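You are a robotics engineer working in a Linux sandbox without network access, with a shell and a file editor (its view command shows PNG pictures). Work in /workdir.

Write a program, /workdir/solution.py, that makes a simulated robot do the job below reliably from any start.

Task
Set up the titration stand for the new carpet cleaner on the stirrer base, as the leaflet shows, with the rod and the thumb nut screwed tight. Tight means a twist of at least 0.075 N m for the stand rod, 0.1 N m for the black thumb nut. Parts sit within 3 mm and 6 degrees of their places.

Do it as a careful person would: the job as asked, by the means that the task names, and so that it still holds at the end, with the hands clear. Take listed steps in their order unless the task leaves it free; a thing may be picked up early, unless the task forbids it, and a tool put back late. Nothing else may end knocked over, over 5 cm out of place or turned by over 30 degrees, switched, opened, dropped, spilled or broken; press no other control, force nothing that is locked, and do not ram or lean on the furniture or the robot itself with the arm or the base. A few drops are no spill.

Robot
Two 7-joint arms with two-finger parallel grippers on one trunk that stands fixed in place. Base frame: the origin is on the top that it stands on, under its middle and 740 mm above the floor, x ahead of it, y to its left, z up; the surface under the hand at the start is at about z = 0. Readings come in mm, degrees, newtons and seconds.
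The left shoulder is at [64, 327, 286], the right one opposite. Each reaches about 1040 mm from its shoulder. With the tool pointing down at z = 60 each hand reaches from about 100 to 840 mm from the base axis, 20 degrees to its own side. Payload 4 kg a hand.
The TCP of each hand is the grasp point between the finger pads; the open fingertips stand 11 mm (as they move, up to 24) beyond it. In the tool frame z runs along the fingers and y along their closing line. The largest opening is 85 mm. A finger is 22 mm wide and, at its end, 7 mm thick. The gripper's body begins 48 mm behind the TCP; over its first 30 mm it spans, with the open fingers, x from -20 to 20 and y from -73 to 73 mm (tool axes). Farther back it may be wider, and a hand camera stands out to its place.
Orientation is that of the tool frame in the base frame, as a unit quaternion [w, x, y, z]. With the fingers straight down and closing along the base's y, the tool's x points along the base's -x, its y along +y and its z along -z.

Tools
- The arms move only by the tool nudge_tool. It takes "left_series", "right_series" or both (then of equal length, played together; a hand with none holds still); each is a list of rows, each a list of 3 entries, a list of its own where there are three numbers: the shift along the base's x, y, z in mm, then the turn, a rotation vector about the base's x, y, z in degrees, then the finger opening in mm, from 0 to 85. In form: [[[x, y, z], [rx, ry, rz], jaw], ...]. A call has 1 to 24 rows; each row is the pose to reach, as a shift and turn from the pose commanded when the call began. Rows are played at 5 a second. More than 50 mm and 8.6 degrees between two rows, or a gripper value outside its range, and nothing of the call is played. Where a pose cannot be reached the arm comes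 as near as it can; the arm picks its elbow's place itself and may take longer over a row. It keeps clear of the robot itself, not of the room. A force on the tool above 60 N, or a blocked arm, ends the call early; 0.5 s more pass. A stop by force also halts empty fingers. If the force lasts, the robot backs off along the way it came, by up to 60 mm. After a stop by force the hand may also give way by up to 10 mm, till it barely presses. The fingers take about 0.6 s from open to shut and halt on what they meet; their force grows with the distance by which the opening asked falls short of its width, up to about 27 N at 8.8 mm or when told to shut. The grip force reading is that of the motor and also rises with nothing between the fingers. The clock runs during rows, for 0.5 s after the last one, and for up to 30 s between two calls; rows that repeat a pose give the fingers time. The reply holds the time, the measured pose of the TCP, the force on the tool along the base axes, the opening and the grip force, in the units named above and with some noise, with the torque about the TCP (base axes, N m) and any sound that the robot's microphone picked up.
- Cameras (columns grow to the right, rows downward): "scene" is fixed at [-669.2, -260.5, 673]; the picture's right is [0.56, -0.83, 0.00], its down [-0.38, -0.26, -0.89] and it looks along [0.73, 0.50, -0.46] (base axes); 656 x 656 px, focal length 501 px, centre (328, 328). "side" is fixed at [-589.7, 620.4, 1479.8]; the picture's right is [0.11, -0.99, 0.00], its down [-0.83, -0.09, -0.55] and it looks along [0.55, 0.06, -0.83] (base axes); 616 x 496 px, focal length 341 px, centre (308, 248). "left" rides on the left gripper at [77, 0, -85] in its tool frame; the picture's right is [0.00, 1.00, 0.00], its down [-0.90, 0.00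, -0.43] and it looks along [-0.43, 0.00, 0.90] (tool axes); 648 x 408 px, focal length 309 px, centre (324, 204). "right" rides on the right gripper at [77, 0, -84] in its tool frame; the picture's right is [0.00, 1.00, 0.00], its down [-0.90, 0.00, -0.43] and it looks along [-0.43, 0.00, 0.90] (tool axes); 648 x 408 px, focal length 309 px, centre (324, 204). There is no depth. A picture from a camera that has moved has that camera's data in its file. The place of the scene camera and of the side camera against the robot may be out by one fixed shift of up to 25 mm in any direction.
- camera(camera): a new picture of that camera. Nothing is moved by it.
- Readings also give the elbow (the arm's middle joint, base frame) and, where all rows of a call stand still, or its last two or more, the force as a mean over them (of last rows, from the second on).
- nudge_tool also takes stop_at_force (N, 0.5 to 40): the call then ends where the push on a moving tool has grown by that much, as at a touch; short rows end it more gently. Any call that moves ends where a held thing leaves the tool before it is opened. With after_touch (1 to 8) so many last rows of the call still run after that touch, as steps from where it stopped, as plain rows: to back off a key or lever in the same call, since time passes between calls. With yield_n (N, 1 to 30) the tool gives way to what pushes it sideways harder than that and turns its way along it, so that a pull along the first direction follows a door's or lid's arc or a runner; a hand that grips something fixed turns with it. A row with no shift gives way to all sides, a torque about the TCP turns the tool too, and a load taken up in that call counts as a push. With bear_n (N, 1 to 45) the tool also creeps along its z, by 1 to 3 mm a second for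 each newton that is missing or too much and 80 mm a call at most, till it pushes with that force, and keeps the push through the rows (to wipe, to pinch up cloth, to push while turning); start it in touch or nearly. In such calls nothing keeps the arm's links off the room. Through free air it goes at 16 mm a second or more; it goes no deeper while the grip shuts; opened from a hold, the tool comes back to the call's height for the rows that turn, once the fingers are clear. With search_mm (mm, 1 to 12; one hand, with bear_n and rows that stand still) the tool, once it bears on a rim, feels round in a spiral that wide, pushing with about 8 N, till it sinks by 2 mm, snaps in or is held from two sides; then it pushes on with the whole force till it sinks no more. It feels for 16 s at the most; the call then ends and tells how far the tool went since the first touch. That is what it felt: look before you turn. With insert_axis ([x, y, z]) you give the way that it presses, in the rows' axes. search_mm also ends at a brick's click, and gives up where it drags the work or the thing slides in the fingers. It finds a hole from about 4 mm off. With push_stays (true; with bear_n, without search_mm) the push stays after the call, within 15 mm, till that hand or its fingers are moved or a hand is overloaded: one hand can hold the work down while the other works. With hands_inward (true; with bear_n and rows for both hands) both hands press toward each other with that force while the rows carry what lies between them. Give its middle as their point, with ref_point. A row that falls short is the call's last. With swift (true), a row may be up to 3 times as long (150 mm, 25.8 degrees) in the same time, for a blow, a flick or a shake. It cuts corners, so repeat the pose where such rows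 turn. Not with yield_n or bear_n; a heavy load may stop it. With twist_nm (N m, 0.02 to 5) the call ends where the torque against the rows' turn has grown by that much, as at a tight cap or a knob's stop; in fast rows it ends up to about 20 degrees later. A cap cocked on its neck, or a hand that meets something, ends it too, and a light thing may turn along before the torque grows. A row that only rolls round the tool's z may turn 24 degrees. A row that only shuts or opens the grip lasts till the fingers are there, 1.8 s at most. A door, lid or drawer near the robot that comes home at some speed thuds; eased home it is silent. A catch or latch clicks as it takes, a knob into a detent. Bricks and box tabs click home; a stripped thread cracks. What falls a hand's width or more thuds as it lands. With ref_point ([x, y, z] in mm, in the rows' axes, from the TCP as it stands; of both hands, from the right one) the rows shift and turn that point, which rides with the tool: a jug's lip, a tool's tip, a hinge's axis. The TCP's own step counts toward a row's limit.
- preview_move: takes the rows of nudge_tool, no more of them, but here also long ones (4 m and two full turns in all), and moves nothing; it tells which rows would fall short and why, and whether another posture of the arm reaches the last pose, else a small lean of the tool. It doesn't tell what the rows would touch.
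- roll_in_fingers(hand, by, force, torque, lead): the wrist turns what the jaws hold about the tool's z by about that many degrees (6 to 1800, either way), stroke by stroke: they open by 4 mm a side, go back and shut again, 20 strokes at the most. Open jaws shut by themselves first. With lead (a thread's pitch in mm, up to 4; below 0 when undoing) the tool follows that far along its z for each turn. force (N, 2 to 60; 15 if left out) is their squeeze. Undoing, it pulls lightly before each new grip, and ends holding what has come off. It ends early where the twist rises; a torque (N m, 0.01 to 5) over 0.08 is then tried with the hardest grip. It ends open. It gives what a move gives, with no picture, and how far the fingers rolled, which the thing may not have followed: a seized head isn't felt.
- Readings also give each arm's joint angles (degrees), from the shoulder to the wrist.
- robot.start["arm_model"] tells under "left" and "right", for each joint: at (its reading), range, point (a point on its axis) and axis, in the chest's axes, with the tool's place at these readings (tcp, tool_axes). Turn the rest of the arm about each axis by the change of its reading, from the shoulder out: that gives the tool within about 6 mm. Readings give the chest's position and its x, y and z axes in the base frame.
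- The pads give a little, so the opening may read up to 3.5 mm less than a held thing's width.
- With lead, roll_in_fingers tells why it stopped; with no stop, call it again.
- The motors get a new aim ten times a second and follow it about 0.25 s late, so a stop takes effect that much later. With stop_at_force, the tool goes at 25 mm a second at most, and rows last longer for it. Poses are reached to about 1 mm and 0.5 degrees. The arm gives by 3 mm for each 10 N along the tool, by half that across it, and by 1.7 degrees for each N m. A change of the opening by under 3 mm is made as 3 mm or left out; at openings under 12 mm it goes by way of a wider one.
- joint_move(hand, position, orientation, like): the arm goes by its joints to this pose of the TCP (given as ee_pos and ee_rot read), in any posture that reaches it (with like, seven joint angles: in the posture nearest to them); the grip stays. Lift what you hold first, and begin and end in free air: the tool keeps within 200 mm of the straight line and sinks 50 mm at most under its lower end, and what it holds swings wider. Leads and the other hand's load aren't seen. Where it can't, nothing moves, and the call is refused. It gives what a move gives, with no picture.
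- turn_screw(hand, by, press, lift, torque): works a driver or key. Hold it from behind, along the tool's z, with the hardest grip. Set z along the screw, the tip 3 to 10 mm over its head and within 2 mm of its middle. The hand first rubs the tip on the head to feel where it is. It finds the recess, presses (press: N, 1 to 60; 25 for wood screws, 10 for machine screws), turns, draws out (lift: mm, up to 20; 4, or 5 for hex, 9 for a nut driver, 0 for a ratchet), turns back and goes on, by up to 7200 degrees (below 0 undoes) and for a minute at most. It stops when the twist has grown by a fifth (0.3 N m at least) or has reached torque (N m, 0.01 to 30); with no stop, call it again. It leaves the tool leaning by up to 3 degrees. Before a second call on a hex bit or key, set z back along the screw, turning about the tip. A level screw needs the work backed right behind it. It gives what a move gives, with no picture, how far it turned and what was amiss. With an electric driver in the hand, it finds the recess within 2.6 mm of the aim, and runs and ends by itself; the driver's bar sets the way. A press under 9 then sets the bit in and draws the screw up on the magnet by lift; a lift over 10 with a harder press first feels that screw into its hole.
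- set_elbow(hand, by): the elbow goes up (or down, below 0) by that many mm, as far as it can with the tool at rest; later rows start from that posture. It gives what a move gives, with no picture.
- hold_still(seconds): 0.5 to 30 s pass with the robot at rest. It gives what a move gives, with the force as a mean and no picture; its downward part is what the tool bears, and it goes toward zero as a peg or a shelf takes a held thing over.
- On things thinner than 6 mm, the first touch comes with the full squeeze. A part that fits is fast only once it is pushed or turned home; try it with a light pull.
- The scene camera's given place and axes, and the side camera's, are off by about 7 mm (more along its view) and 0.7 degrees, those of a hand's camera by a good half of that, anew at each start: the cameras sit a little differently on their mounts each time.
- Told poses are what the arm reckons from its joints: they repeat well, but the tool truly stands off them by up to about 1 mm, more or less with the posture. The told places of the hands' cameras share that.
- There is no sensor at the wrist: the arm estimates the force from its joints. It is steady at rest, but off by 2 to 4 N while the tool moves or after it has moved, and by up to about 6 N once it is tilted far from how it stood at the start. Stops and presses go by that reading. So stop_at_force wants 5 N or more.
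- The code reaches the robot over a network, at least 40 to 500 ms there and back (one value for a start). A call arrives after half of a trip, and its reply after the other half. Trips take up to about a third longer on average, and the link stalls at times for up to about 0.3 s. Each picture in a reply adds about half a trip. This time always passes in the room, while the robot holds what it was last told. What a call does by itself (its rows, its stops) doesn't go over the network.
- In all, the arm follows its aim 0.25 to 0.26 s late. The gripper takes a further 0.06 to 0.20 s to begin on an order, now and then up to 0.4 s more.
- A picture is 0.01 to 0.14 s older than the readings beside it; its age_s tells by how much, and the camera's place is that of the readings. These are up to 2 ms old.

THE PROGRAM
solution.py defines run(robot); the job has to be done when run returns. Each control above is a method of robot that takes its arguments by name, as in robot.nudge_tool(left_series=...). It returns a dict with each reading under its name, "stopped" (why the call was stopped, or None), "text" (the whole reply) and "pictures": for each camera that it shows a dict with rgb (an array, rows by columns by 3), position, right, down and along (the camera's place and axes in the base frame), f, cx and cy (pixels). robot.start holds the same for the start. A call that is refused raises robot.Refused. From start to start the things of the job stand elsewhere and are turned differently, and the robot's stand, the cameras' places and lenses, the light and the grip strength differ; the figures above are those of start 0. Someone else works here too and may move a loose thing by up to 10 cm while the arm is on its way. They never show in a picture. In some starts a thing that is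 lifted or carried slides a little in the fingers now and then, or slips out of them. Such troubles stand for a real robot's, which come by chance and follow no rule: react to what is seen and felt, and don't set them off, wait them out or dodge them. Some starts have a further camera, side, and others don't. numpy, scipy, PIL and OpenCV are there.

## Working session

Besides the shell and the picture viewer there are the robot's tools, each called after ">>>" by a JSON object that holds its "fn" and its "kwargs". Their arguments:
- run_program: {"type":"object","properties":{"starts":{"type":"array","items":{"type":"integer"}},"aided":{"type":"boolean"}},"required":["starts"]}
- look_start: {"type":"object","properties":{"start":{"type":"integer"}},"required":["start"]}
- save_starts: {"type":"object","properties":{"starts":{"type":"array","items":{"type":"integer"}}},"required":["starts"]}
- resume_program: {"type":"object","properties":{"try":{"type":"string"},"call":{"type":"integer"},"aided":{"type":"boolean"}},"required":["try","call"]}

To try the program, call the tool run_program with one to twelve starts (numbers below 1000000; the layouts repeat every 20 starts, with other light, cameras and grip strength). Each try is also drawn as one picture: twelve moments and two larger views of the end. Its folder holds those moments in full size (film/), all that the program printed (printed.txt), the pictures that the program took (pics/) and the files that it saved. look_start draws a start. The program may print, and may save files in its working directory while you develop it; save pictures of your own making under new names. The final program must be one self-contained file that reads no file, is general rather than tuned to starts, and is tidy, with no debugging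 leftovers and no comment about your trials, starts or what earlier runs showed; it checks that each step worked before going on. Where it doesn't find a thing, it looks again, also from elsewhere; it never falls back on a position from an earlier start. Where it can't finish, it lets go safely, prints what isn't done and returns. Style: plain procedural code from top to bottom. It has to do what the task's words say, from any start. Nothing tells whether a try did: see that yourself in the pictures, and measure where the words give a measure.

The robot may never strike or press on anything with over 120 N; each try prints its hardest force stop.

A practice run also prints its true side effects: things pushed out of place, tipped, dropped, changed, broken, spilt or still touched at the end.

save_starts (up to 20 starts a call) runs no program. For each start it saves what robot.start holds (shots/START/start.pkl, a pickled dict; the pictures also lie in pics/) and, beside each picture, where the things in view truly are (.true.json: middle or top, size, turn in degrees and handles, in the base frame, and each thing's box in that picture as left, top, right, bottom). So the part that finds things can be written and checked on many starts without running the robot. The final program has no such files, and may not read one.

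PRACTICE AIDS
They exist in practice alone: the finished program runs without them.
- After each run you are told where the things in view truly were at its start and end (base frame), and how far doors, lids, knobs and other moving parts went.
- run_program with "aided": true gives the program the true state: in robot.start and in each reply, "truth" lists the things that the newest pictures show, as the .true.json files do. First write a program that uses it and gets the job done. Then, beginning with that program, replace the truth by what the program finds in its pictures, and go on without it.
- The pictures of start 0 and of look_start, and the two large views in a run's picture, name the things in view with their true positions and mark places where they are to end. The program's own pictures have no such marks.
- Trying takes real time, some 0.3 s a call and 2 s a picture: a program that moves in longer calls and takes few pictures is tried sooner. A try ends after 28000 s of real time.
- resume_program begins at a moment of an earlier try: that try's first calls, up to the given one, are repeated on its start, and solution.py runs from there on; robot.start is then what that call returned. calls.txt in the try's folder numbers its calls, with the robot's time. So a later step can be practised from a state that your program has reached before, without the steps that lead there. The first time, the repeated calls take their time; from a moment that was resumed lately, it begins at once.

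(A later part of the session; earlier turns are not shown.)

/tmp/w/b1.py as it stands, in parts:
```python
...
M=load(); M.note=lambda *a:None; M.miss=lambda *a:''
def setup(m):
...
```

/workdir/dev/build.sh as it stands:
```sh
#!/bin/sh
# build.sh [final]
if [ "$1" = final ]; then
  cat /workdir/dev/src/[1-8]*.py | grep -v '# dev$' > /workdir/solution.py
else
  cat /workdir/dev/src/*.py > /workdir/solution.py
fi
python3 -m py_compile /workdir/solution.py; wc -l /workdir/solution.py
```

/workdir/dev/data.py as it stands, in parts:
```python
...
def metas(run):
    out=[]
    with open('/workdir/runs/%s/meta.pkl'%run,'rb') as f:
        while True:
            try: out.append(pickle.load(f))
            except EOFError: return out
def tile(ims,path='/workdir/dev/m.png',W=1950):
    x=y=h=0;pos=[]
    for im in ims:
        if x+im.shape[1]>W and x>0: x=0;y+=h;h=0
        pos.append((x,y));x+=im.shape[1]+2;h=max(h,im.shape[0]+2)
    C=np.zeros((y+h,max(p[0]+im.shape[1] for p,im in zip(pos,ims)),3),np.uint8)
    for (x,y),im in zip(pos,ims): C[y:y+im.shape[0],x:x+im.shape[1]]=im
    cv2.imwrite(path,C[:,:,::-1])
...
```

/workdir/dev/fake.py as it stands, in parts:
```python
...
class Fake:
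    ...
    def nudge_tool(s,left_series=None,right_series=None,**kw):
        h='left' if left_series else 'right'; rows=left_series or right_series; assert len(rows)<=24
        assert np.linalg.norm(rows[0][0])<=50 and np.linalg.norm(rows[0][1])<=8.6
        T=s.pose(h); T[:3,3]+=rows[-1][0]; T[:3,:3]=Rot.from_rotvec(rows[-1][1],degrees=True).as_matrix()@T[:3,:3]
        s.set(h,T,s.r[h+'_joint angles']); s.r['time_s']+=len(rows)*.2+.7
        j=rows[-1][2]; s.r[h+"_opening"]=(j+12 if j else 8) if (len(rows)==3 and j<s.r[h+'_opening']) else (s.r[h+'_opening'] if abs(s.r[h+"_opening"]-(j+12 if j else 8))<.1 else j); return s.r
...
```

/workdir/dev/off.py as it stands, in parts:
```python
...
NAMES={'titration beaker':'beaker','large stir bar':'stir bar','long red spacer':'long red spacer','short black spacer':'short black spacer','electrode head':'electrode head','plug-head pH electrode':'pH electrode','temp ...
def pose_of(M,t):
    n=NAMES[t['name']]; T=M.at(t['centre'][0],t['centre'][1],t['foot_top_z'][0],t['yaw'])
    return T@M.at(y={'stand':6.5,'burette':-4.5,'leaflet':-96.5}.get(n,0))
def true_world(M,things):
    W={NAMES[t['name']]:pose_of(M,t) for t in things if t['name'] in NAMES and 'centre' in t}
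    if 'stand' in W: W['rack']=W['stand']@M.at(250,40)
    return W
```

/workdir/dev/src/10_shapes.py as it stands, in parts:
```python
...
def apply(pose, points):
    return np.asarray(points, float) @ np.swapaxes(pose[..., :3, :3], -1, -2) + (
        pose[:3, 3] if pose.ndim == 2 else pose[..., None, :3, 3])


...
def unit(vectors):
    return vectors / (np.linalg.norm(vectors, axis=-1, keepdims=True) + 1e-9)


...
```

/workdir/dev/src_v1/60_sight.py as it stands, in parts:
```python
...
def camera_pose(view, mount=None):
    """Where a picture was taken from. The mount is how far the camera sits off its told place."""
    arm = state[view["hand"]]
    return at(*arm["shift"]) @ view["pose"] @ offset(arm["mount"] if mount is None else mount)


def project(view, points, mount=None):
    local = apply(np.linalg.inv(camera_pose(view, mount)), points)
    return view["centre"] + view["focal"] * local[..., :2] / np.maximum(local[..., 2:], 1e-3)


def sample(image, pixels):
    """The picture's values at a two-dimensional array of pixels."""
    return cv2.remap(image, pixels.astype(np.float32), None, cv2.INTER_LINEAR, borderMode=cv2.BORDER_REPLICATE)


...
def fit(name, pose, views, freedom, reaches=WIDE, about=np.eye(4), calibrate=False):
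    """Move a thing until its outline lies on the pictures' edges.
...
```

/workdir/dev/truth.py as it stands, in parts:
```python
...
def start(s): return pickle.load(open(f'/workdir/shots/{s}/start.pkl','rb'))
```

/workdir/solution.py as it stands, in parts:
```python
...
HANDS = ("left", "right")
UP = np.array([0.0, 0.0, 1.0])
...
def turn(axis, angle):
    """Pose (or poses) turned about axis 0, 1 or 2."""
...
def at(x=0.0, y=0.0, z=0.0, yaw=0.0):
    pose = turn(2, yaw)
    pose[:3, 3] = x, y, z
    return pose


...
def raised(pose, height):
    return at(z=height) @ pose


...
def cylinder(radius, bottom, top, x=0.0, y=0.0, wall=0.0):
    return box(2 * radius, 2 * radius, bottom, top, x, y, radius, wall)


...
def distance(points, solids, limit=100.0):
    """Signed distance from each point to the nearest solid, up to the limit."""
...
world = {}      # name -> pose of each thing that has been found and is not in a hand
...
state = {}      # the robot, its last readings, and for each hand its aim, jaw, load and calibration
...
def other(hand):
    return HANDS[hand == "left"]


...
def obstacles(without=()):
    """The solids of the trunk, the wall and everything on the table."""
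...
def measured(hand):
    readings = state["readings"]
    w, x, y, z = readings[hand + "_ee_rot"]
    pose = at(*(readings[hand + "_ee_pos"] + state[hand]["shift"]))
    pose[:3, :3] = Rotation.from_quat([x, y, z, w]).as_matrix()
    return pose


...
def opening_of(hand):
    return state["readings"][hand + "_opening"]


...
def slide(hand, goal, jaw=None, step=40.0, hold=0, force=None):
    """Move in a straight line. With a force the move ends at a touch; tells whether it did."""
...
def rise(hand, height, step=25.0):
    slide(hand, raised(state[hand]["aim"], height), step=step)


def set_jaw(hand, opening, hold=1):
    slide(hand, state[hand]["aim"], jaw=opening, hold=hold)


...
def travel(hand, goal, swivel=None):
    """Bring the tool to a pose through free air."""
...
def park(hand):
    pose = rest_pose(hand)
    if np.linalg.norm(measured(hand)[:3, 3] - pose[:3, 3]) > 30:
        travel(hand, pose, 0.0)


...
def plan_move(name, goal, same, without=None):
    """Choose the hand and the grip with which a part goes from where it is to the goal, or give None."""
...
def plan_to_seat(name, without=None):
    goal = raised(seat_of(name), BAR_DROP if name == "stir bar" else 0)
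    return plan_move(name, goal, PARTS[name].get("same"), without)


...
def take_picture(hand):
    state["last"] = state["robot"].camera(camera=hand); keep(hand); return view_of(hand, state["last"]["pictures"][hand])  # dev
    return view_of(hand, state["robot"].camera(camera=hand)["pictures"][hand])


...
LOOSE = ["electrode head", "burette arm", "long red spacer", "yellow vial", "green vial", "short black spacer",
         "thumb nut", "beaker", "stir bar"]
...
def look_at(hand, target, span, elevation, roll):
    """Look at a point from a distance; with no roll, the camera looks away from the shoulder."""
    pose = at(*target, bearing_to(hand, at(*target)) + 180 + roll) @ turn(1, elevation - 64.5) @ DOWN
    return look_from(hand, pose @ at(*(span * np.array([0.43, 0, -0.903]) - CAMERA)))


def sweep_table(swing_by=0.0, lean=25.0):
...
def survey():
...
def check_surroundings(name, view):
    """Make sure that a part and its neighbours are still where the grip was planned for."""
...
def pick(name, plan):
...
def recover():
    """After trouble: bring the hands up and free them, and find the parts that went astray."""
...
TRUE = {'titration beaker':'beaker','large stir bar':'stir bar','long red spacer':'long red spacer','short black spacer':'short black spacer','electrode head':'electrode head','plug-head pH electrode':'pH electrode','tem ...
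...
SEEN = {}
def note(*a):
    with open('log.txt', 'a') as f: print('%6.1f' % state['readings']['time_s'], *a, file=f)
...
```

```bash
cd /workdir/dev && cat > exp_drop.py <<'E'

def run(robot):
    state.update(robot=robot, readings=robot.start, clutter=285.0, lost={})
    for hand in HANDS:
        state[hand] = dict(jaw=85.0, load=None, mount=np.zeros(6), shift=np.zeros(3))
        state[hand]["aim"] = measured(hand)
    rng = np.random.default_rng(int(abs(robot.start['left_ee_pos'][0] * 10)))
    survey()
    # facets of the beaker
    plan = plan_to_seat('beaker'); hand = plan['hand']; park(other(hand)); set_jaw(hand, 72, hold=0)
    travel(hand, raised(world['beaker'] @ plan['grip'], plan['above']), plan['swivels'][0])
    check_surroundings('beaker', take_picture(hand))
    for d in np.arange(-15, 16, 3.0):
        g = world['beaker'] @ turn(2, d) @ plan['grip']
        slide(hand, g, step=10, force=10); set_jaw(hand, 0, hold=2); take_picture(hand)
        r = np.linalg.inv(SEEN['beaker'][0]) @ measured(hand)
        note('FACET', '%.1f' % np.degrees(np.arctan2(r[1, 1], r[0, 1])), opening_of(hand)); set_jaw(hand, 72)
    rise(hand, 120)
    used = []
    for name in ['stand rod', 'burette', 'funnel', 'pH electrode', 'temperature probe', 'beaker', 'long red spacer', 'yellow vial', 'green vial', 'short black spacer', 'thumb nut', 'electrode head', 'burette arm']:
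        try:
            height = float(rng.choice([60, 120, 220])) if name in LOOSE else float(rng.choice([120, 200]))
            places = np.array([world["stand"] @ at(x, y) for x in range(-500, 351, 40) for y in range(-200, 201, 40)])
            sol = obstacles(without=[name]) + [cylinder(40, 0, 60, *u) for u in used]
            room = np.minimum(distance(places[:, :3, 3] + 30 * UP, sol, 130.0), distance(places[:, :3, 3] + 150 * UP, sol, 130.0))
            room[places[:, 0, 3] < 120] = 0
            far = np.linalg.norm(places[:, :2, 3] - world["stand"][:2, 3], axis=1)
            for place in places[np.argsort(far / 12 - room)[:12]]:
                plan = plan_move(name, raised(place, 30), None)
                if plan: break
            hand = plan['hand']
            pick(name, plan)
            travel(hand, raised(place @ turn(2, plan['turn']) @ np.linalg.inv(state[hand]['load'][1]), max(height, 60)), plan['swivels'][1])
            rows = [[[0, 0, 0], [0, 0, 0], 0.0]]
            v = rng.normal(size=2) * 6
            rows = [[[v[0] * k, v[1] * k, 0], [0, 0, 0], 85.0 if k > 1 else 0.0] for k in range(1, 6)]
            state['readings'] = robot.nudge_tool(**{hand + '_series': rows}); state[hand].update(aim=measured(hand), jaw=85.0, load=None)
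            note('DROP', name, height, place[:2, 3], state['readings']['stopped'], state['readings'].get('sound'))
            state['readings'] = robot.hold_still(seconds=2)
            rise(hand, 60)
            centre = place[:3, 3]
            for roll, elevation, span in ((0, 70, 330), (-80, 70, 330), (80, 70, 330)):
                SEEN.pop(name, None)
                if look_at(hand, centre * [1, 1, 0], span, elevation, roll) and name in SEEN:
                    centre = SEEN[name][0][:3, 3]
                    note('  REST', name, [t for t in state['last']['truth'] if TRUE.get(t['name']) == name])
            used.append(centre[:2])
        except Exception as t:
            note('FAILED', name, repr(t))
            try: recover()
            except Exception as t: note('FAILED recover', repr(t)); state['lost'].clear()
    sweep_table()
E
sh build.sh; cat exp_drop.py >> ../solution.py
```

```text
1536 /workdir/solution.py
```

>>> {"fn": "run_program", "kwargs": {"starts": [0,2,5,8], "aided": true}}

```text
start 0: the program ran to its end; ended at 793 s after 404 calls; force stops 0; side effects: none; picture: runs/026_start0/film.png
truly, at the start (base frame, mm): titration beaker middle [290.0, 344.0, 41.0], turned 122.0 degrees; large stir bar middle [372.0, 148.0, 4.0], turned 110.0 degrees; long red spacer middle [371.0, 444.0, 41.0], turned 64.0 degrees; short black spacer middle [314.0, 195.0, 25.0], turned 165.0 degrees; electrode head middle [516.0, 259.0, 10.0], turned -11.0 degrees; plug-head pH electrode middle [42.0, -177.0, 77.0], turned -135.0 degrees; temperature probe middle [7.0, -212.0, 78.0], turned -135.0 degrees; short burette middle [116.0, -109.0, 140.0], turned -135.0 degrees; burette arm middle [420.0, 76.0, 6.0], turned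 -88.0 degrees; burette funnel middle [78.0, -141.0, 98.0], turned -135.0 degrees; green cleaner vial middle [601.0, 325.0, 33.0], turned 134.0 degrees; yellow cleaner vial middle [572.0, 177.0, 33.0], turned -90.0 degrees; stand rod middle [148.0, -71.0, 98.0], turned -135.0 degrees; black thumb nut middle [44.0, -81.0, 10.0], turned 110.0 degrees; leaflet middle [576.0, -6.0, 133.0], turned -135.0 degrees; titration stirrer base middle [222.0, 68.0, 75.0], turned -135.0 degrees
truly, at the end (base frame, mm): titration beaker middle [247.0, 337.0, 41.0], turned 126.0 degrees; large stir bar middle [372.0, 148.0, 4.0], turned 110.0 degrees; long red spacer middle [407.0, 345.0, 41.0], turned 33.0 degrees; short black spacer middle [344.0, 215.0, 25.0], turned -168.0 degrees; electrode head middle [497.0, 318.0, 10.0], turned -11.0 degrees; plug-head pH electrode middle [349.0, -204.0, 8.0], turned -141.0 degrees; temperature probe middle [469.0, 544.0, 7.0], turned 53.0 degrees; short burette middle [163.0, -226.0, 11.0], turned -74.0 degrees; burette arm middle [434.0, 118.0, 6.0], turned -141.0 degrees; burette funnel middle [554.0, 458.0, 11.0], turned -66.0 degrees; green cleaner vial middle [669.0, 278.0, 13.0], turned -178.0 degrees; yellow cleaner vial middle [371.0, 477.0, 33.0], turned -68.0 degrees; stand rod middle [128.0, -228.0, 6.0], turned 112.0 degrees; black thumb nut middle [240.0, -151.0, 10.0], turned 180.0 degrees; leaflet middle [576.0, -6.0, 133.0], turned -135.0 degrees; titration stirrer base middle [222.0, 68.0, 75.0], turned -135.0 degrees
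truly, parts that move: light switch rocker turns from -7 (shut) to 7 (open) degrees: 7 at the start, 7 to 7 on the way, 7 at the end

start 2: the program ran to its end; ended at 845 s after 426 calls; force stops 0; side effects: none; picture: runs/026_start2/film.png
truly, at the start (base frame, mm): titration beaker middle [365.0, 334.0, 41.0], turned 12.0 degrees; large stir bar middle [305.0, 44.0, 4.0], turned -113.0 degrees; long red spacer middle [151.0, 350.0, 41.0], turned -112.0 degrees; short black spacer middle [487.0, 271.0, 25.0], turned 32.0 degrees; electrode head middle [143.0, 167.0, 10.0], turned 117.0 degrees; plug-head pH electrode middle [355.0, -395.0, 77.0], turned -90.0 degrees; temperature probe middle [355.0, -445.0, 78.0], turned -90.0 degrees; short burette middle [359.0, -295.0, 140.0], turned -90.0 degrees; burette arm middle [442.0, 61.0, 6.0], turned -159.0 degrees; burette funnel middle [355.0, -345.0, 98.0], turned -90.0 degrees; green cleaner vial middle [373.0, 264.0, 33.0], turned 178.0 degrees; yellow cleaner vial middle [355.0, 405.0, 33.0], turned 38.0 degrees; stand rod middle [355.0, -245.0, 98.0], turned -90.0 degrees; black thumb nut middle [220.0, -259.0, 10.0], turned 174.0 degrees; leaflet middle [616.0, 75.0, 133.0], turned -90.0 degrees; titration stirrer base middle [308.0, -95.0, 75.0], turned -90.0 degrees
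truly, at the end (base frame, mm): titration beaker middle [447.0, 380.0, 30.0], turned -61.0 degrees; large stir bar middle [305.0, 44.0, 4.0], turned -113.0 degrees; long red spacer middle [259.0, 378.0, 41.0], turned -127.0 degrees; short black spacer middle [231.0, 89.0, 25.0], turned -60.0 degrees; electrode head middle [139.0, 197.0, 10.0], turned 90.0 degrees; plug-head pH electrode middle [244.0, -386.0, 8.0], turned 134.0 degrees; temperature probe middle [351.0, 158.0, 7.0], turned -120.0 degrees; short burette middle [607.0, -278.0, 8.0], turned -76.0 degrees; burette arm middle [140.0, -265.0, 6.0], turned -97.0 degrees; burette funnel middle [500.0, -345.0, 24.0], turned 66.0 degrees; green cleaner vial middle [100.0, 38.0, 13.0], turned 104.0 degrees; yellow cleaner vial middle [267.0, 309.0, 13.0], turned -123.0 degrees; stand rod middle [418.0, -191.0, 6.0], turned -178.0 degrees; black thumb nut middle [144.0, -66.0, 14.0], turned -171.0 degrees; leaflet middle [618.0, 78.0, 133.0], turned -90.0 degrees; titration stirrer base middle [308.0, -95.0, 75.0], turned -90.0 degrees
truly, parts that move: light switch rocker turns from -7 (shut) to 7 (open) degrees: 7 at the start, 7 to 7 on the way, 7 at the end

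start 5: the program ran to its end; ended at 731 s after 396 calls; force stops 0; side effects: ti beaker was dropped, not set down; ti head was dropped, not set down; ti rod was dropped, not set down; picture: runs/026_start5/film.png
truly, at the start (base frame, mm): titration beaker middle [458.0, 469.0, 41.0], turned -128.0 degrees; large stir bar middle [627.0, 311.0, 4.0], turned 52.0 degrees; long red spacer middle [521.0, 170.0, 41.0], turned 73.0 degrees; short black spacer middle [437.0, 574.0, 25.0], turned 67.0 degrees; electrode head middle [664.0, 470.0, 10.0], turned 159.0 degrees; plug-head pH electrode middle [184.0, -35.0, 77.0], turned -135.0 degrees; temperature probe middle [149.0, -71.0, 78.0], turned -135.0 degrees; short burette middle [258.0, 32.0, 140.0], turned -135.0 degrees; burette arm middle [370.0, 18.0, 6.0], turned -146.0 degrees; burette funnel middle [219.0, 0.0, 98.0], turned -135.0 degrees; green cleaner vial middle [252.0, 428.0, 33.0], turned 156.0 degrees; yellow cleaner vial middle [563.0, 356.0, 33.0], turned -151.0 degrees; stand rod middle [290.0, 71.0, 98.0], turned -135.0 degrees; black thumb nut middle [205.0, 247.0, 10.0], turned 176.0 degrees; titration stirrer base middle [363.0, 210.0, 75.0], turned -135.0 degrees; leaflet middle [700.0, 113.0, 133.0], turned -135.0 degrees
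truly, at the end (base frame, mm): titration beaker middle [369.0, 449.0, 41.0], turned -141.0 degrees; large stir bar middle [627.0, 311.0, 4.0], turned 52.0 degrees; long red spacer middle [522.0, 170.0, 41.0], turned 73.0 degrees; short black spacer middle [449.0, 583.0, 25.0], turned 67.0 degrees; electrode head middle [688.0, 574.0, 10.0], turned 87.0 degrees; plug-head pH electrode middle [599.0, 711.0, 8.0], turned -11.0 degrees; temperature probe middle [149.0, -70.0, 78.0], turned -134.0 degrees; short burette middle [400.0, -125.0, 8.0], turned -109.0 degrees; burette arm middle [282.0, -170.0, 6.0], turned -136.0 degrees; burette funnel middle [590.0, 456.0, 11.0], turned -72.0 degrees; green cleaner vial middle [224.0, 316.0, 12.0], turned 162.0 degrees; yellow cleaner vial middle [826.0, 458.0, 33.0], turned -126.0 degrees; stand rod middle [138.0, 156.0, 92.0], turned -144.0 degrees; black thumb nut middle [480.0, 315.0, 14.0], turned 107.0 degrees; titration stirrer base middle [363.0, 210.0, 75.0], turned -135.0 degrees; leaflet middle [700.0, 113.0, 133.0], turned -135.0 degrees
truly, parts that move: light switch rocker turns from -7 (shut) to 7 (open) degrees: 7 at the start, 7 to 7 on the way, 7 at the end

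start 8: the program ran to its end; ended at 929 s after 401 calls; force stops 0; side effects: none; picture: runs/026_start8/film.png
truly, at the start (base frame, mm): titration beaker middle [343.0, 226.0, 41.0], turned -93.0 degrees; long red spacer middle [401.0, 353.0, 41.0], turned 13.0 degrees; short black spacer middle [195.0, 235.0, 25.0], turned -173.0 degrees; electrode head middle [494.0, 176.0, 10.0], turned -159.0 degrees; plug-head pH electrode middle [42.0, -177.0, 77.0], turned -135.0 degrees; temperature probe middle [7.0, -212.0, 78.0], turned -135.0 degrees; short burette middle [116.0, -109.0, 140.0], turned -135.0 degrees; burette arm middle [420.0, 472.0, 6.0], turned -111.0 degrees; burette funnel middle [78.0, -141.0, 98.0], turned -135.0 degrees; green cleaner vial middle [597.0, 200.0, 33.0], turned -1.0 degrees; yellow cleaner vial middle [673.0, 278.0, 33.0], turned 119.0 degrees; stand rod middle [149.0, -71.0, 98.0], turned -135.0 degrees; black thumb nut middle [374.0, 18.0, 10.0], turned 152.0 degrees; leaflet middle [545.0, -42.0, 133.0], turned -136.0 degrees; titration stirrer base middle [222.0, 68.0, 75.0], turned -135.0 degrees; light switch rocker middle [838.0, 82.0, 453.0], turned to 7.0 degrees (shut -7.0, open 7.0)
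truly, at the end (base frame, mm): titration beaker middle [355.0, 156.0, 30.0], turned -138.0 degrees; large stir bar middle [108.0, 3.0, 4.0], turned 48.0 degrees; long red spacer middle [286.0, 308.0, 41.0], turned 27.0 degrees; short black spacer middle [180.0, 259.0, 25.0], turned 154.0 degrees; electrode head middle [441.0, 217.0, 10.0], turned -157.0 degrees; plug-head pH electrode middle [172.0, 404.0, 8.0], turned -133.0 degrees; temperature probe middle [590.0, 360.0, 7.0], turned 6.0 degrees; short burette middle [348.0, 486.0, 11.0], turned -36.0 degrees; burette arm middle [481.0, 499.0, 6.0], turned -133.0 degrees; burette funnel middle [259.0, 350.0, 11.0], turned 74.0 degrees; green cleaner vial middle [722.0, 330.0, 13.0], turned -13.0 degrees; yellow cleaner vial middle [433.0, 344.0, 33.0], turned 125.0 degrees; stand rod middle [220.0, -238.0, 92.0], turned -145.0 degrees; black thumb nut middle [257.0, -121.0, 10.0], turned -130.0 degrees; leaflet middle [545.0, -42.0, 133.0], turned -136.0 degrees; titration stirrer base middle [222.0, 68.0, 75.0], turned -135.0 degrees
truly, parts that move: light switch rocker turns from -7 (shut) to 7 (open) degrees: 7 at the start, 7 to 7 on the way, 7 at the end
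```

```bash
cd /workdir; for r in 0 2 5 8; do echo == $r; grep -E "FACET" runs/026_start$r/log.txt | awk '{printf "%s:%s ", $3,$4}'; echo; grep -E "DROP|FAILED|arrival|REST" runs/026_start$r/log.txt | awk '/REST/{if(seen[$3$4]++)next} {print}' | sed "s/'name': '[a-z A-Z-]*', //; s/the commanded pose.*//" | cut -c1-190 ; done
```

```text
== 0
-150.6:60.8 -147.7:60.4 -144.6:60.0 -141.8:59.2 -138.6:60.0 -135.7:60.4 -132.6:60.8 -129.4:60.8 -126.6:60.8 -123.8:60.8 -120.5:60.4 
 246.4 DROP stand rod 200.0 [ 240.2 -203.8] None None
 253.6   REST stand rod [{'centre': [129.0, -229.0, 6.0], 'size': [12.0, 12.0, 183.0], 'yaw': 112.0, 'tilt': 90, 'foot_top_z': [-2.0, 14.0]}]
 273.5 DROP burette 120.0 [ 268.5 -175.5] None None
 279.9   REST burette [{'centre': [163.0, -226.0, 11.0], 'size': [20.0, 29.0, 164.0], 'yaw': -74.0, 'tilt': 92, 'foot_top_z': [-5.0, 27.0]}]
 329.9 DROP funnel 200.0 [522.6 475.2] None None
 336.0   REST funnel [{'centre': [554.0, 458.0, 11.0], 'size': [36.0, 36.0, 48.0], 'yaw': -66.0, 'tilt': 67, 'foot_top_z': [-21.0, 44.0]}]
 375.2 DROP pH electrode 200.0 [ 296.8 -147.2] None None
 382.4   REST pH electrode [{'centre': [349.0, -204.0, 8.0], 'size': [18.0, 18.0, 134.0], 'yaw': -141.0, 'tilt': 88, 'foot_top_z': [-7.0, 23.0]}]
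 427.6 DROP temperature probe 120.0 [437.7 560. ] None None
 433.1   REST temperature probe [{'centre': [469.0, 544.0, 7.0], 'size': [14.0, 14.0, 128.0], 'yaw': 53.0, 'tilt': 90, 'foot_top_z': [-1.0, 15.0]}]
 470.1 DROP beaker 60.0 [268.2 333.6] None None
 496.2 DROP long red spacer 220.0 [409.6 362. ] None None
 502.6   REST long red spacer [{'centre': [407.0, 345.0, 41.0], 'size': [24.0, 24.0, 81.0], 'yaw': 33.0, 'tilt': 0, 'foot_top_z': [0.0, 81.0]}]
 535.9 DROP yellow vial 60.0 [352.9 475.1] None None
 541.1   REST yellow vial [{'centre': [371.0, 477.0, 33.0], 'size': [25.0, 25.0, 66.0], 'yaw': -68.0, 'tilt': 0, 'foot_top_z': [0.0, 66.0]}]
 574.4 DROP green vial 120.0 [664.1 333.8] None None
 579.7   REST green vial [{'centre': [669.0, 278.0, 13.0], 'size': [25.0, 25.0, 66.0], 'yaw': -178.0, 'tilt': 90, 'foot_top_z': [-5.0, 30.0]}]
 616.1 DROP short black spacer 120.0 [324.8 220.5] None None
 621.3   REST short black spacer [{'centre': [344.0, 215.0, 25.0], 'size': [24.0, 24.0, 49.0], 'yaw': -168.0, 'tilt': 0, 'foot_top_z': [0.0, 49.0]}]
 673.7 DROP thumb nut 220.0 [ 240.2 -147.3] None None
 679.8   REST thumb nut [{'centre': [240.0, -151.0, 10.0], 'size': [30.0, 30.0, 20.0], 'yaw': 180.0, 'tilt': 0, 'foot_top_z': [0.0, 20.0]}]
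 707.9 FAILED electrode head Trouble('the electrode head is not where it was')
 731.8 DROP burette arm 220.0 [466.3 135.7] None None
 737.5   REST burette arm [{'centre': [434.0, 118.0, 6.0], 'size': [30.0, 102.0, 12.0], 'yaw': -141.0, 'tilt': 0, 'foot_top_z': [0.0, 12.0]}]
== 2
-59.8:60.5 -57.0:60.8 -54.1:60.8 -50.9:60.8 -48.3:60.8 -43.9:60.5 -41.1:60.1 -37.9:59.5 -35.2:60.1 -31.9:60.5 -29.0:60.8 
 266.9 DROP stand rod 120.0 [ 514.8 -275.1] None None
 273.2   REST stand rod [{'centre': [418.0, -191.0, 6.0], 'size': [12.0, 12.0, 183.0], 'yaw': -178.0, 'tilt': 90, 'foot_top_z': [-2.0, 14.0]}]
 307.7 DROP burette 120.0 [ 514.8 -355.1] None None
 313.9   REST burette [{'centre': [607.0, -278.0, 8.0], 'size': [20.0, 29.0, 164.0], 'yaw': -76.0, 'tilt': 90, 'foot_top_z': [-7.0, 24.0]}]
 342.3 DROP funnel 120.0 [ 514.8 -435.1] None None
 347.8   REST funnel [{'centre': [500.0, -345.0, 24.0], 'size': [36.0, 36.0, 48.0], 'yaw': 66.0, 'tilt': 180, 'foot_top_z': [0.0, 48.0]}]
 381.8 DROP pH electrode 200.0 [ 194.8 -435.1] None None
 389.1   REST pH electrode [{'centre': [244.0, -386.0, 8.0], 'size': [18.0, 18.0, 134.0], 'yaw': 134.0, 'tilt': 88, 'foot_top_z': [-5.0, 21.0]}]
 426.7 DROP temperature probe 200.0 [314.7 164.9] None None
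 433.4   REST temperature probe [{'centre': [351.0, 158.0, 7.0], 'size': [14.0, 14.0, 128.0], 'yaw': -120.0, 'tilt': 90, 'foot_top_z': [-3.0, 16.0]}]
 474.3 DROP beaker 120.0 [514.7 404.9] None None
 480.8   REST beaker [{'centre': [447.0, 380.0, 30.0], 'size': [61.0, 60.0, 81.0], 'yaw': -61.0, 'tilt': 88, 'foot_top_z': [-14.0, 73.0]}]
 525.3 DROP long red spacer 60.0 [234.7 364.9] None None
 529.6   arrival right 39.74959119286639 0.5123483523702738 None time_s: 529.6
 529.6 FAILED long red spacer Trouble('the right hand did not get where it was sent')
 559.5 DROP yellow vial 120.0 [274.7 364.9] None None
 565.6   REST yellow vial [{'centre': [267.0, 309.0, 13.0], 'size': [25.0, 25.0, 66.0], 'yaw': -123.0, 'tilt': 90, 'foot_top_z': [-3.0, 28.0]}]
 613.0 DROP green vial 60.0 [154.7  44.9] None None
 619.0   REST green vial [{'centre': [100.0, 38.0, 13.0], 'size': [25.0, 25.0, 66.0], 'yaw': 104.0, 'tilt': 90, 'foot_top_z': [-2.0, 27.0]}]
 666.7 DROP short black spacer 60.0 [234.7  84.9] None None
 672.0   REST short black spacer [{'centre': [231.0, 89.0, 25.0], 'size': [24.0, 24.0, 49.0], 'yaw': -60.0, 'tilt': 0, 'foot_top_z': [0.0, 49.0]}]
 707.5 DROP thumb nut 220.0 [ 154.8 -235.1] None None
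 713.5   REST thumb nut [{'centre': [144.0, -66.0, 14.0], 'size': [30.0, 30.0, 20.0], 'yaw': -171.0, 'tilt': 90, 'foot_top_z': [-6.0, 33.0]}]
 747.0 DROP electrode head 120.0 [154.7 204.9] None None
 752.5   REST electrode head [{'centre': [139.0, 197.0, 10.0], 'size': [58.0, 135.0, 20.0], 'yaw': 90.0, 'tilt': 0, 'foot_top_z': [0.0, 20.0]}]
 788.9 DROP burette arm 220.0 [ 154.8 -235.1] stopped in row 5 (left hand): the arm was blocked (arm near the other arm); 
 792.9   arrival left 17.417519915303707 0.0 None time_s: 792.9
 792.9 FAILED burette arm Trouble('the left hand did not get where it was sent')
== 5
29.5:60.8 32.3:60.4 35.5:60.0 38.3:59.3 41.1:60.0 44.4:60.4 47.3:60.8 50.4:60.8 53.3:60.8 57.3:60.4 60.5:60.0 
 233.8 DROP stand rod 120.0 [127.8 134.8] None None
 242.2   REST stand rod [{'centre': [138.0, 156.0, 92.0], 'size': [12.0, 12.0, 183.0], 'yaw': -144.0, 'tilt': 0, 'foot_top_z': [0.0, 183.0]}]
 262.4 DROP burette 120.0 [ 297.5 -148. ] None None
 268.4   REST burette [{'centre': [400.0, -125.0, 8.0], 'size': [20.0, 29.0, 164.0], 'yaw': -109.0, 'tilt': 90, 'foot_top_z': [-7.0, 24.0]}]
 303.0 DROP funnel 120.0 [580.3 644. ] None None
 308.2   REST funnel [{'centre': [600.0, 461.0, 11.0], 'size': [36.0, 36.0, 48.0], 'yaw': -3.0, 'tilt': 67, 'foot_top_z': [-21.0, 44.0]}]
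 349.9 DROP pH electrode 120.0 [580.3 644. ] None None
 355.6   REST pH electrode [{'centre': [599.0, 711.0, 8.0], 'size': [18.0, 18.0, 134.0], 'yaw': -11.0, 'tilt': 88, 'foot_top_z': [-4.0, 21.0]}]
 393.7 FAILED temperature probe Trouble('the left arm cannot move there: it found no way there; nothing moved')
 433.9 DROP beaker 120.0 [382.3 445.9] None None
 439.1   REST beaker [{'centre': [369.0, 449.0, 41.0], 'size': [61.0, 60.0, 81.0], 'yaw': -141.0, 'tilt': 0, 'foot_top_z': [0.0, 81.0]}]
 467.9 FAILED long red spacer Trouble('the left arm cannot move there: it found no way there; nothing moved')
 501.8 DROP yellow vial 60.0 [834.9 446. ] None None
 529.2 DROP green vial 60.0 [240.9 361.1] None None
 552.1 DROP short black spacer 120.0 [467.2 587.4] None None
 557.2   REST short black spacer [{'centre': [449.0, 583.0, 25.0], 'size': [24.0, 24.0, 49.0], 'yaw': 67.0, 'tilt': 0, 'foot_top_z': [0.0, 49.0]}]
 598.3 DROP thumb nut 120.0 [495.5 332.8] None None
 631.5 DROP electrode head 220.0 [721.7 559.1] None None
 659.7 DROP burette arm 60.0 [ 269.3 -176.3] None None
 668.2   REST burette arm [{'centre': [282.0, -170.0, 6.0], 'size': [30.0, 102.0, 12.0], 'yaw': -136.0, 'tilt': 0, 'foot_top_z': [0.0, 12.0]}]
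== 8
29.7:60.8 32.4:60.5 35.5:60.1 38.2:59.2 41.5:60.1 44.5:60.5 47.4:60.8 50.5:60.8 53.4:60.8 56.5:60.8 59.3:60.5 
 289.8 DROP stand rod 200.0 [ 213.2 -232.8] None None
 297.9   REST stand rod [{'centre': [220.0, -238.0, 92.0], 'size': [12.0, 12.0, 183.0], 'yaw': -145.0, 'tilt': 3, 'foot_top_z': [0.0, 183.0]}]
 355.5 DROP burette 120.0 [268.7 389.5] None None
 362.7   REST burette [{'centre': [348.0, 486.0, 11.0], 'size': [20.0, 29.0, 164.0], 'yaw': -36.0, 'tilt': 97, 'foot_top_z': [-13.0, 35.0]}]
 413.6 DROP funnel 200.0 [240.5 361.2] None None
 418.1   arrival right 40.421405220501654 0.3612629178717331 None time_s: 418.1
 418.1 FAILED funnel Trouble('the right hand did not get where it was sent')
 462.0 DROP pH electrode 200.0 [240.5 361.2] None None
 470.3   REST pH electrode [{'centre': [172.0, 404.0, 8.0], 'size': [18.0, 18.0, 134.0], 'yaw': -133.0, 'tilt': 88, 'foot_top_z': [-6.0, 22.0]}]
 507.9 DROP temperature probe 200.0 [579.8 418.4] None None
 514.4   REST temperature probe [{'centre': [590.0, 360.0, 7.0], 'size': [14.0, 14.0, 128.0], 'yaw': 6.0, 'tilt': 90, 'foot_top_z': [-2.0, 16.0]}]
 556.3 DROP beaker 60.0 [325.6 219.9] None None
 562.9   REST beaker [{'centre': [355.0, 156.0, 30.0], 'size': [61.0, 60.0, 81.0], 'yaw': -138.0, 'tilt': 88, 'foot_top_z': [-14.0, 74.0]}]
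 606.9 DROP long red spacer 60.0 [297.1 304.7] None None
 613.3   REST long red spacer [{'centre': [286.0, 308.0, 41.0], 'size': [24.0, 24.0, 81.0], 'yaw': 27.0, 'tilt': 0, 'foot_top_z': [0.0, 81.0]}]
 654.6 DROP yellow vial 120.0 [438.5 333.3] None None
 660.8   REST yellow vial [{'centre': [433.0, 344.0, 33.0], 'size': [25.0, 25.0, 66.0], 'yaw': 125.0, 'tilt': 0, 'foot_top_z': [0.0, 66.0]}]
 701.0 DROP green vial 120.0 [721.4 277.2] None None
 707.7   REST green vial [{'centre': [722.0, 330.0, 13.0], 'size': [25.0, 25.0, 66.0], 'yaw': -13.0, 'tilt': 90, 'foot_top_z': [-4.0, 29.0]}]
 752.0 DROP short black spacer 120.0 [184.1 248. ] None None
 764.5   REST short black spacer [{'centre': [180.0, 259.0, 25.0], 'size': [24.0, 24.0, 49.0], 'yaw': 154.0, 'tilt': 0, 'foot_top_z': [0.0, 49.0]}]
 788.2 DROP thumb nut 120.0 [ 269.6 -119.6] None None
 794.4   REST thumb nut [{'centre': [257.0, -121.0, 10.0], 'size': [30.0, 30.0, 20.0], 'yaw': -130.0, 'tilt': 0, 'foot_top_z': [0.0, 20.0]}]
 826.4 FAILED electrode head Trouble('the electrode head is not where it was')
 852.7 DROP burette arm 60.0 [494.8 503.1] None None
 861.7   REST burette arm [{'centre': [481.0, 499.0, 6.0], 'size': [30.0, 102.0, 12.0], 'yaw': -133.0, 'tilt': 0, 'foot_top_z': [0.0, 12.0]}]
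```

```bash
cd /workdir/dev && cat > /tmp/w/d1.py <<'E'
import sys; sys.path.insert(0,'/tmp/w')
from b1 import *
import re
def drops(run):
    """name -> list of metas taken after its drop"""
    L=[l.split() for l in open('/workdir/runs/%s/log.txt'%run) if ' DROP ' in l]
    ms=metas(run); out={}
    for l in L:
        t=float(l[0]); name=[n for n in M.PARTS if ' '.join(l[2:]).startswith(n)][0]
        got=[]
        for m in ms:
            if m['t']>t:
                if m['caller']!='look_at': break
                got.append(m)
        out[name]=got
    return out
def tr(m,name):
    return ([t for t in m['truth'] if NAMES.get(t['name'])==name and 'centre' in t] or [None])[0]
if __name__=='__main__':
    ims=[]
    for run in ['026_start%d'%i for i in (0,2,5,8)]:
        for name,ms in drops(run).items():
            ms=[m for m in ms if tr(m,name) and tr(m,name)['tilt']>20]
            if not ms: continue
            m=ms[-1]; v=setup(m); t=tr(m,name); c=M.project(v,np.array(t['centre'])); x,y=int(c[0]),int(c[1])
            r=int(max(t['size'])*0.5+14)
            im=m['pic']['rgb'][max(0,y-r):y+r,max(0,x-r):x+r]
            if im.size: ims.append(lab(cv2.resize(im,None,fx=1.7,fy=1.7,interpolation=cv2.INTER_CUBIC),name))
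    ims.sort(key=lambda i:-i.shape[0]); tile(ims,W=1900)
E
python3 /tmp/w/d1.py
```

```text
(no output)
```

View /workdir/dev/m.png

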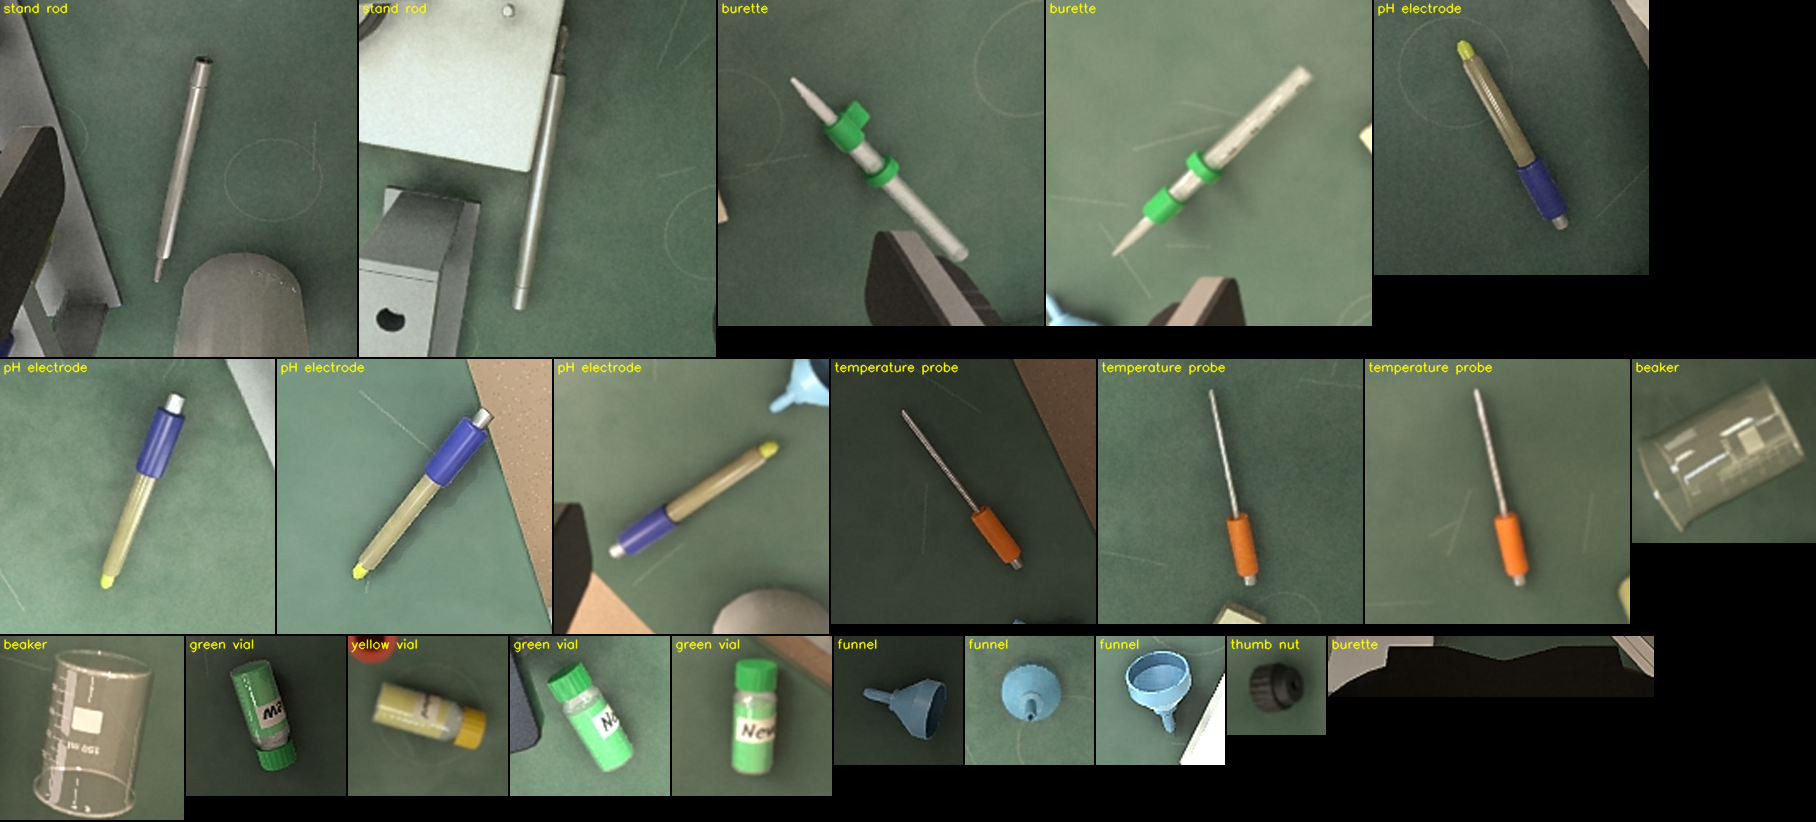

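```bash
cd /workdir/dev && cat > /tmp/w/v2.py <<'E'
import sys; sys.path.insert(0,'/tmp/w')
from b1 import *
ims=[]
for run in ['022_start1','022_start5','022_start11','026_start0','026_start2','026_start8']:
  ms=metas(run)
  for n in ('yellow vial','green vial'):
    A,Z=np.meshgrid(np.arange(-180,180,1.),np.arange(50,0,-.25))
    P=np.stack([12.5*np.cos(np.radians(A)),12.5*np.sin(np.radians(A)),Z],-1)
    acc=np.zeros(A.shape+(3,)); w=np.zeros(A.shape)+1e-6
    for m in ms:
        t=[t for t in m['truth'] if NAMES.get(t['name'])==n and 'centre' in t]
        if not t or t[0]['tilt']>3 or t[0]['centre'][2]>35 or not m['cal']['left'][0].any(): continue
        v=setup(m); T=pose_of(M,t[0]); M.world.pop(n,None)
        eye=M.apply(np.linalg.inv(T),M.camera_pose(v)[:3,3])
        if np.linalg.norm(eye)>380: continue
        T2,s=M.fit(n,T,[v],(3,3,0,0,0,0))
        if not s>0.5: continue
        c=(M.unit(eye-P)*M.unit(P*[1,1,0])).sum(-1).clip(0)**3/np.linalg.norm(eye)**2*1e5
        acc+=c[...,None]*M.sample(v['image'],M.project(v,M.apply(T2,P))); w+=c
    im=(acc/w[...,None]); im=(im*230/np.percentile(im,99)).clip(0,255).astype(np.uint8)
    for a in range(0,360,30): im[:6,a]=255
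    for z in range(0,200,40): im[z,:6]=255
    ims.append(lab(im,run+n))
for run in ['022_start1','022_start5','022_start11']:
    for m in metas(run):
        if m['tag']=='pick:thumb nut' or (m['tag']=='check_hold:thumb nut'):
            v=setup(m); W=true_world(M,m['truth'])
            if 'thumb nut' not in W: continue
            c=M.project(v,M.apply(W['thumb nut'],[0,0,10])); x,y=int(c[0]),int(c[1])
            im=m['pic']['rgb'][max(0,y-55):y+55,x-55:x+55].astype(float); im=(255*(im/np.percentile(im,90))**.7).clip(0,255).astype(np.uint8)
            ims.append(cv2.resize(im,None,fx=1.8,fy=1.8,interpolation=cv2.INTER_CUBIC))
tile(ims,W=1850)
E
python3 /tmp/w/v2.py
```

```text
(no output)
```

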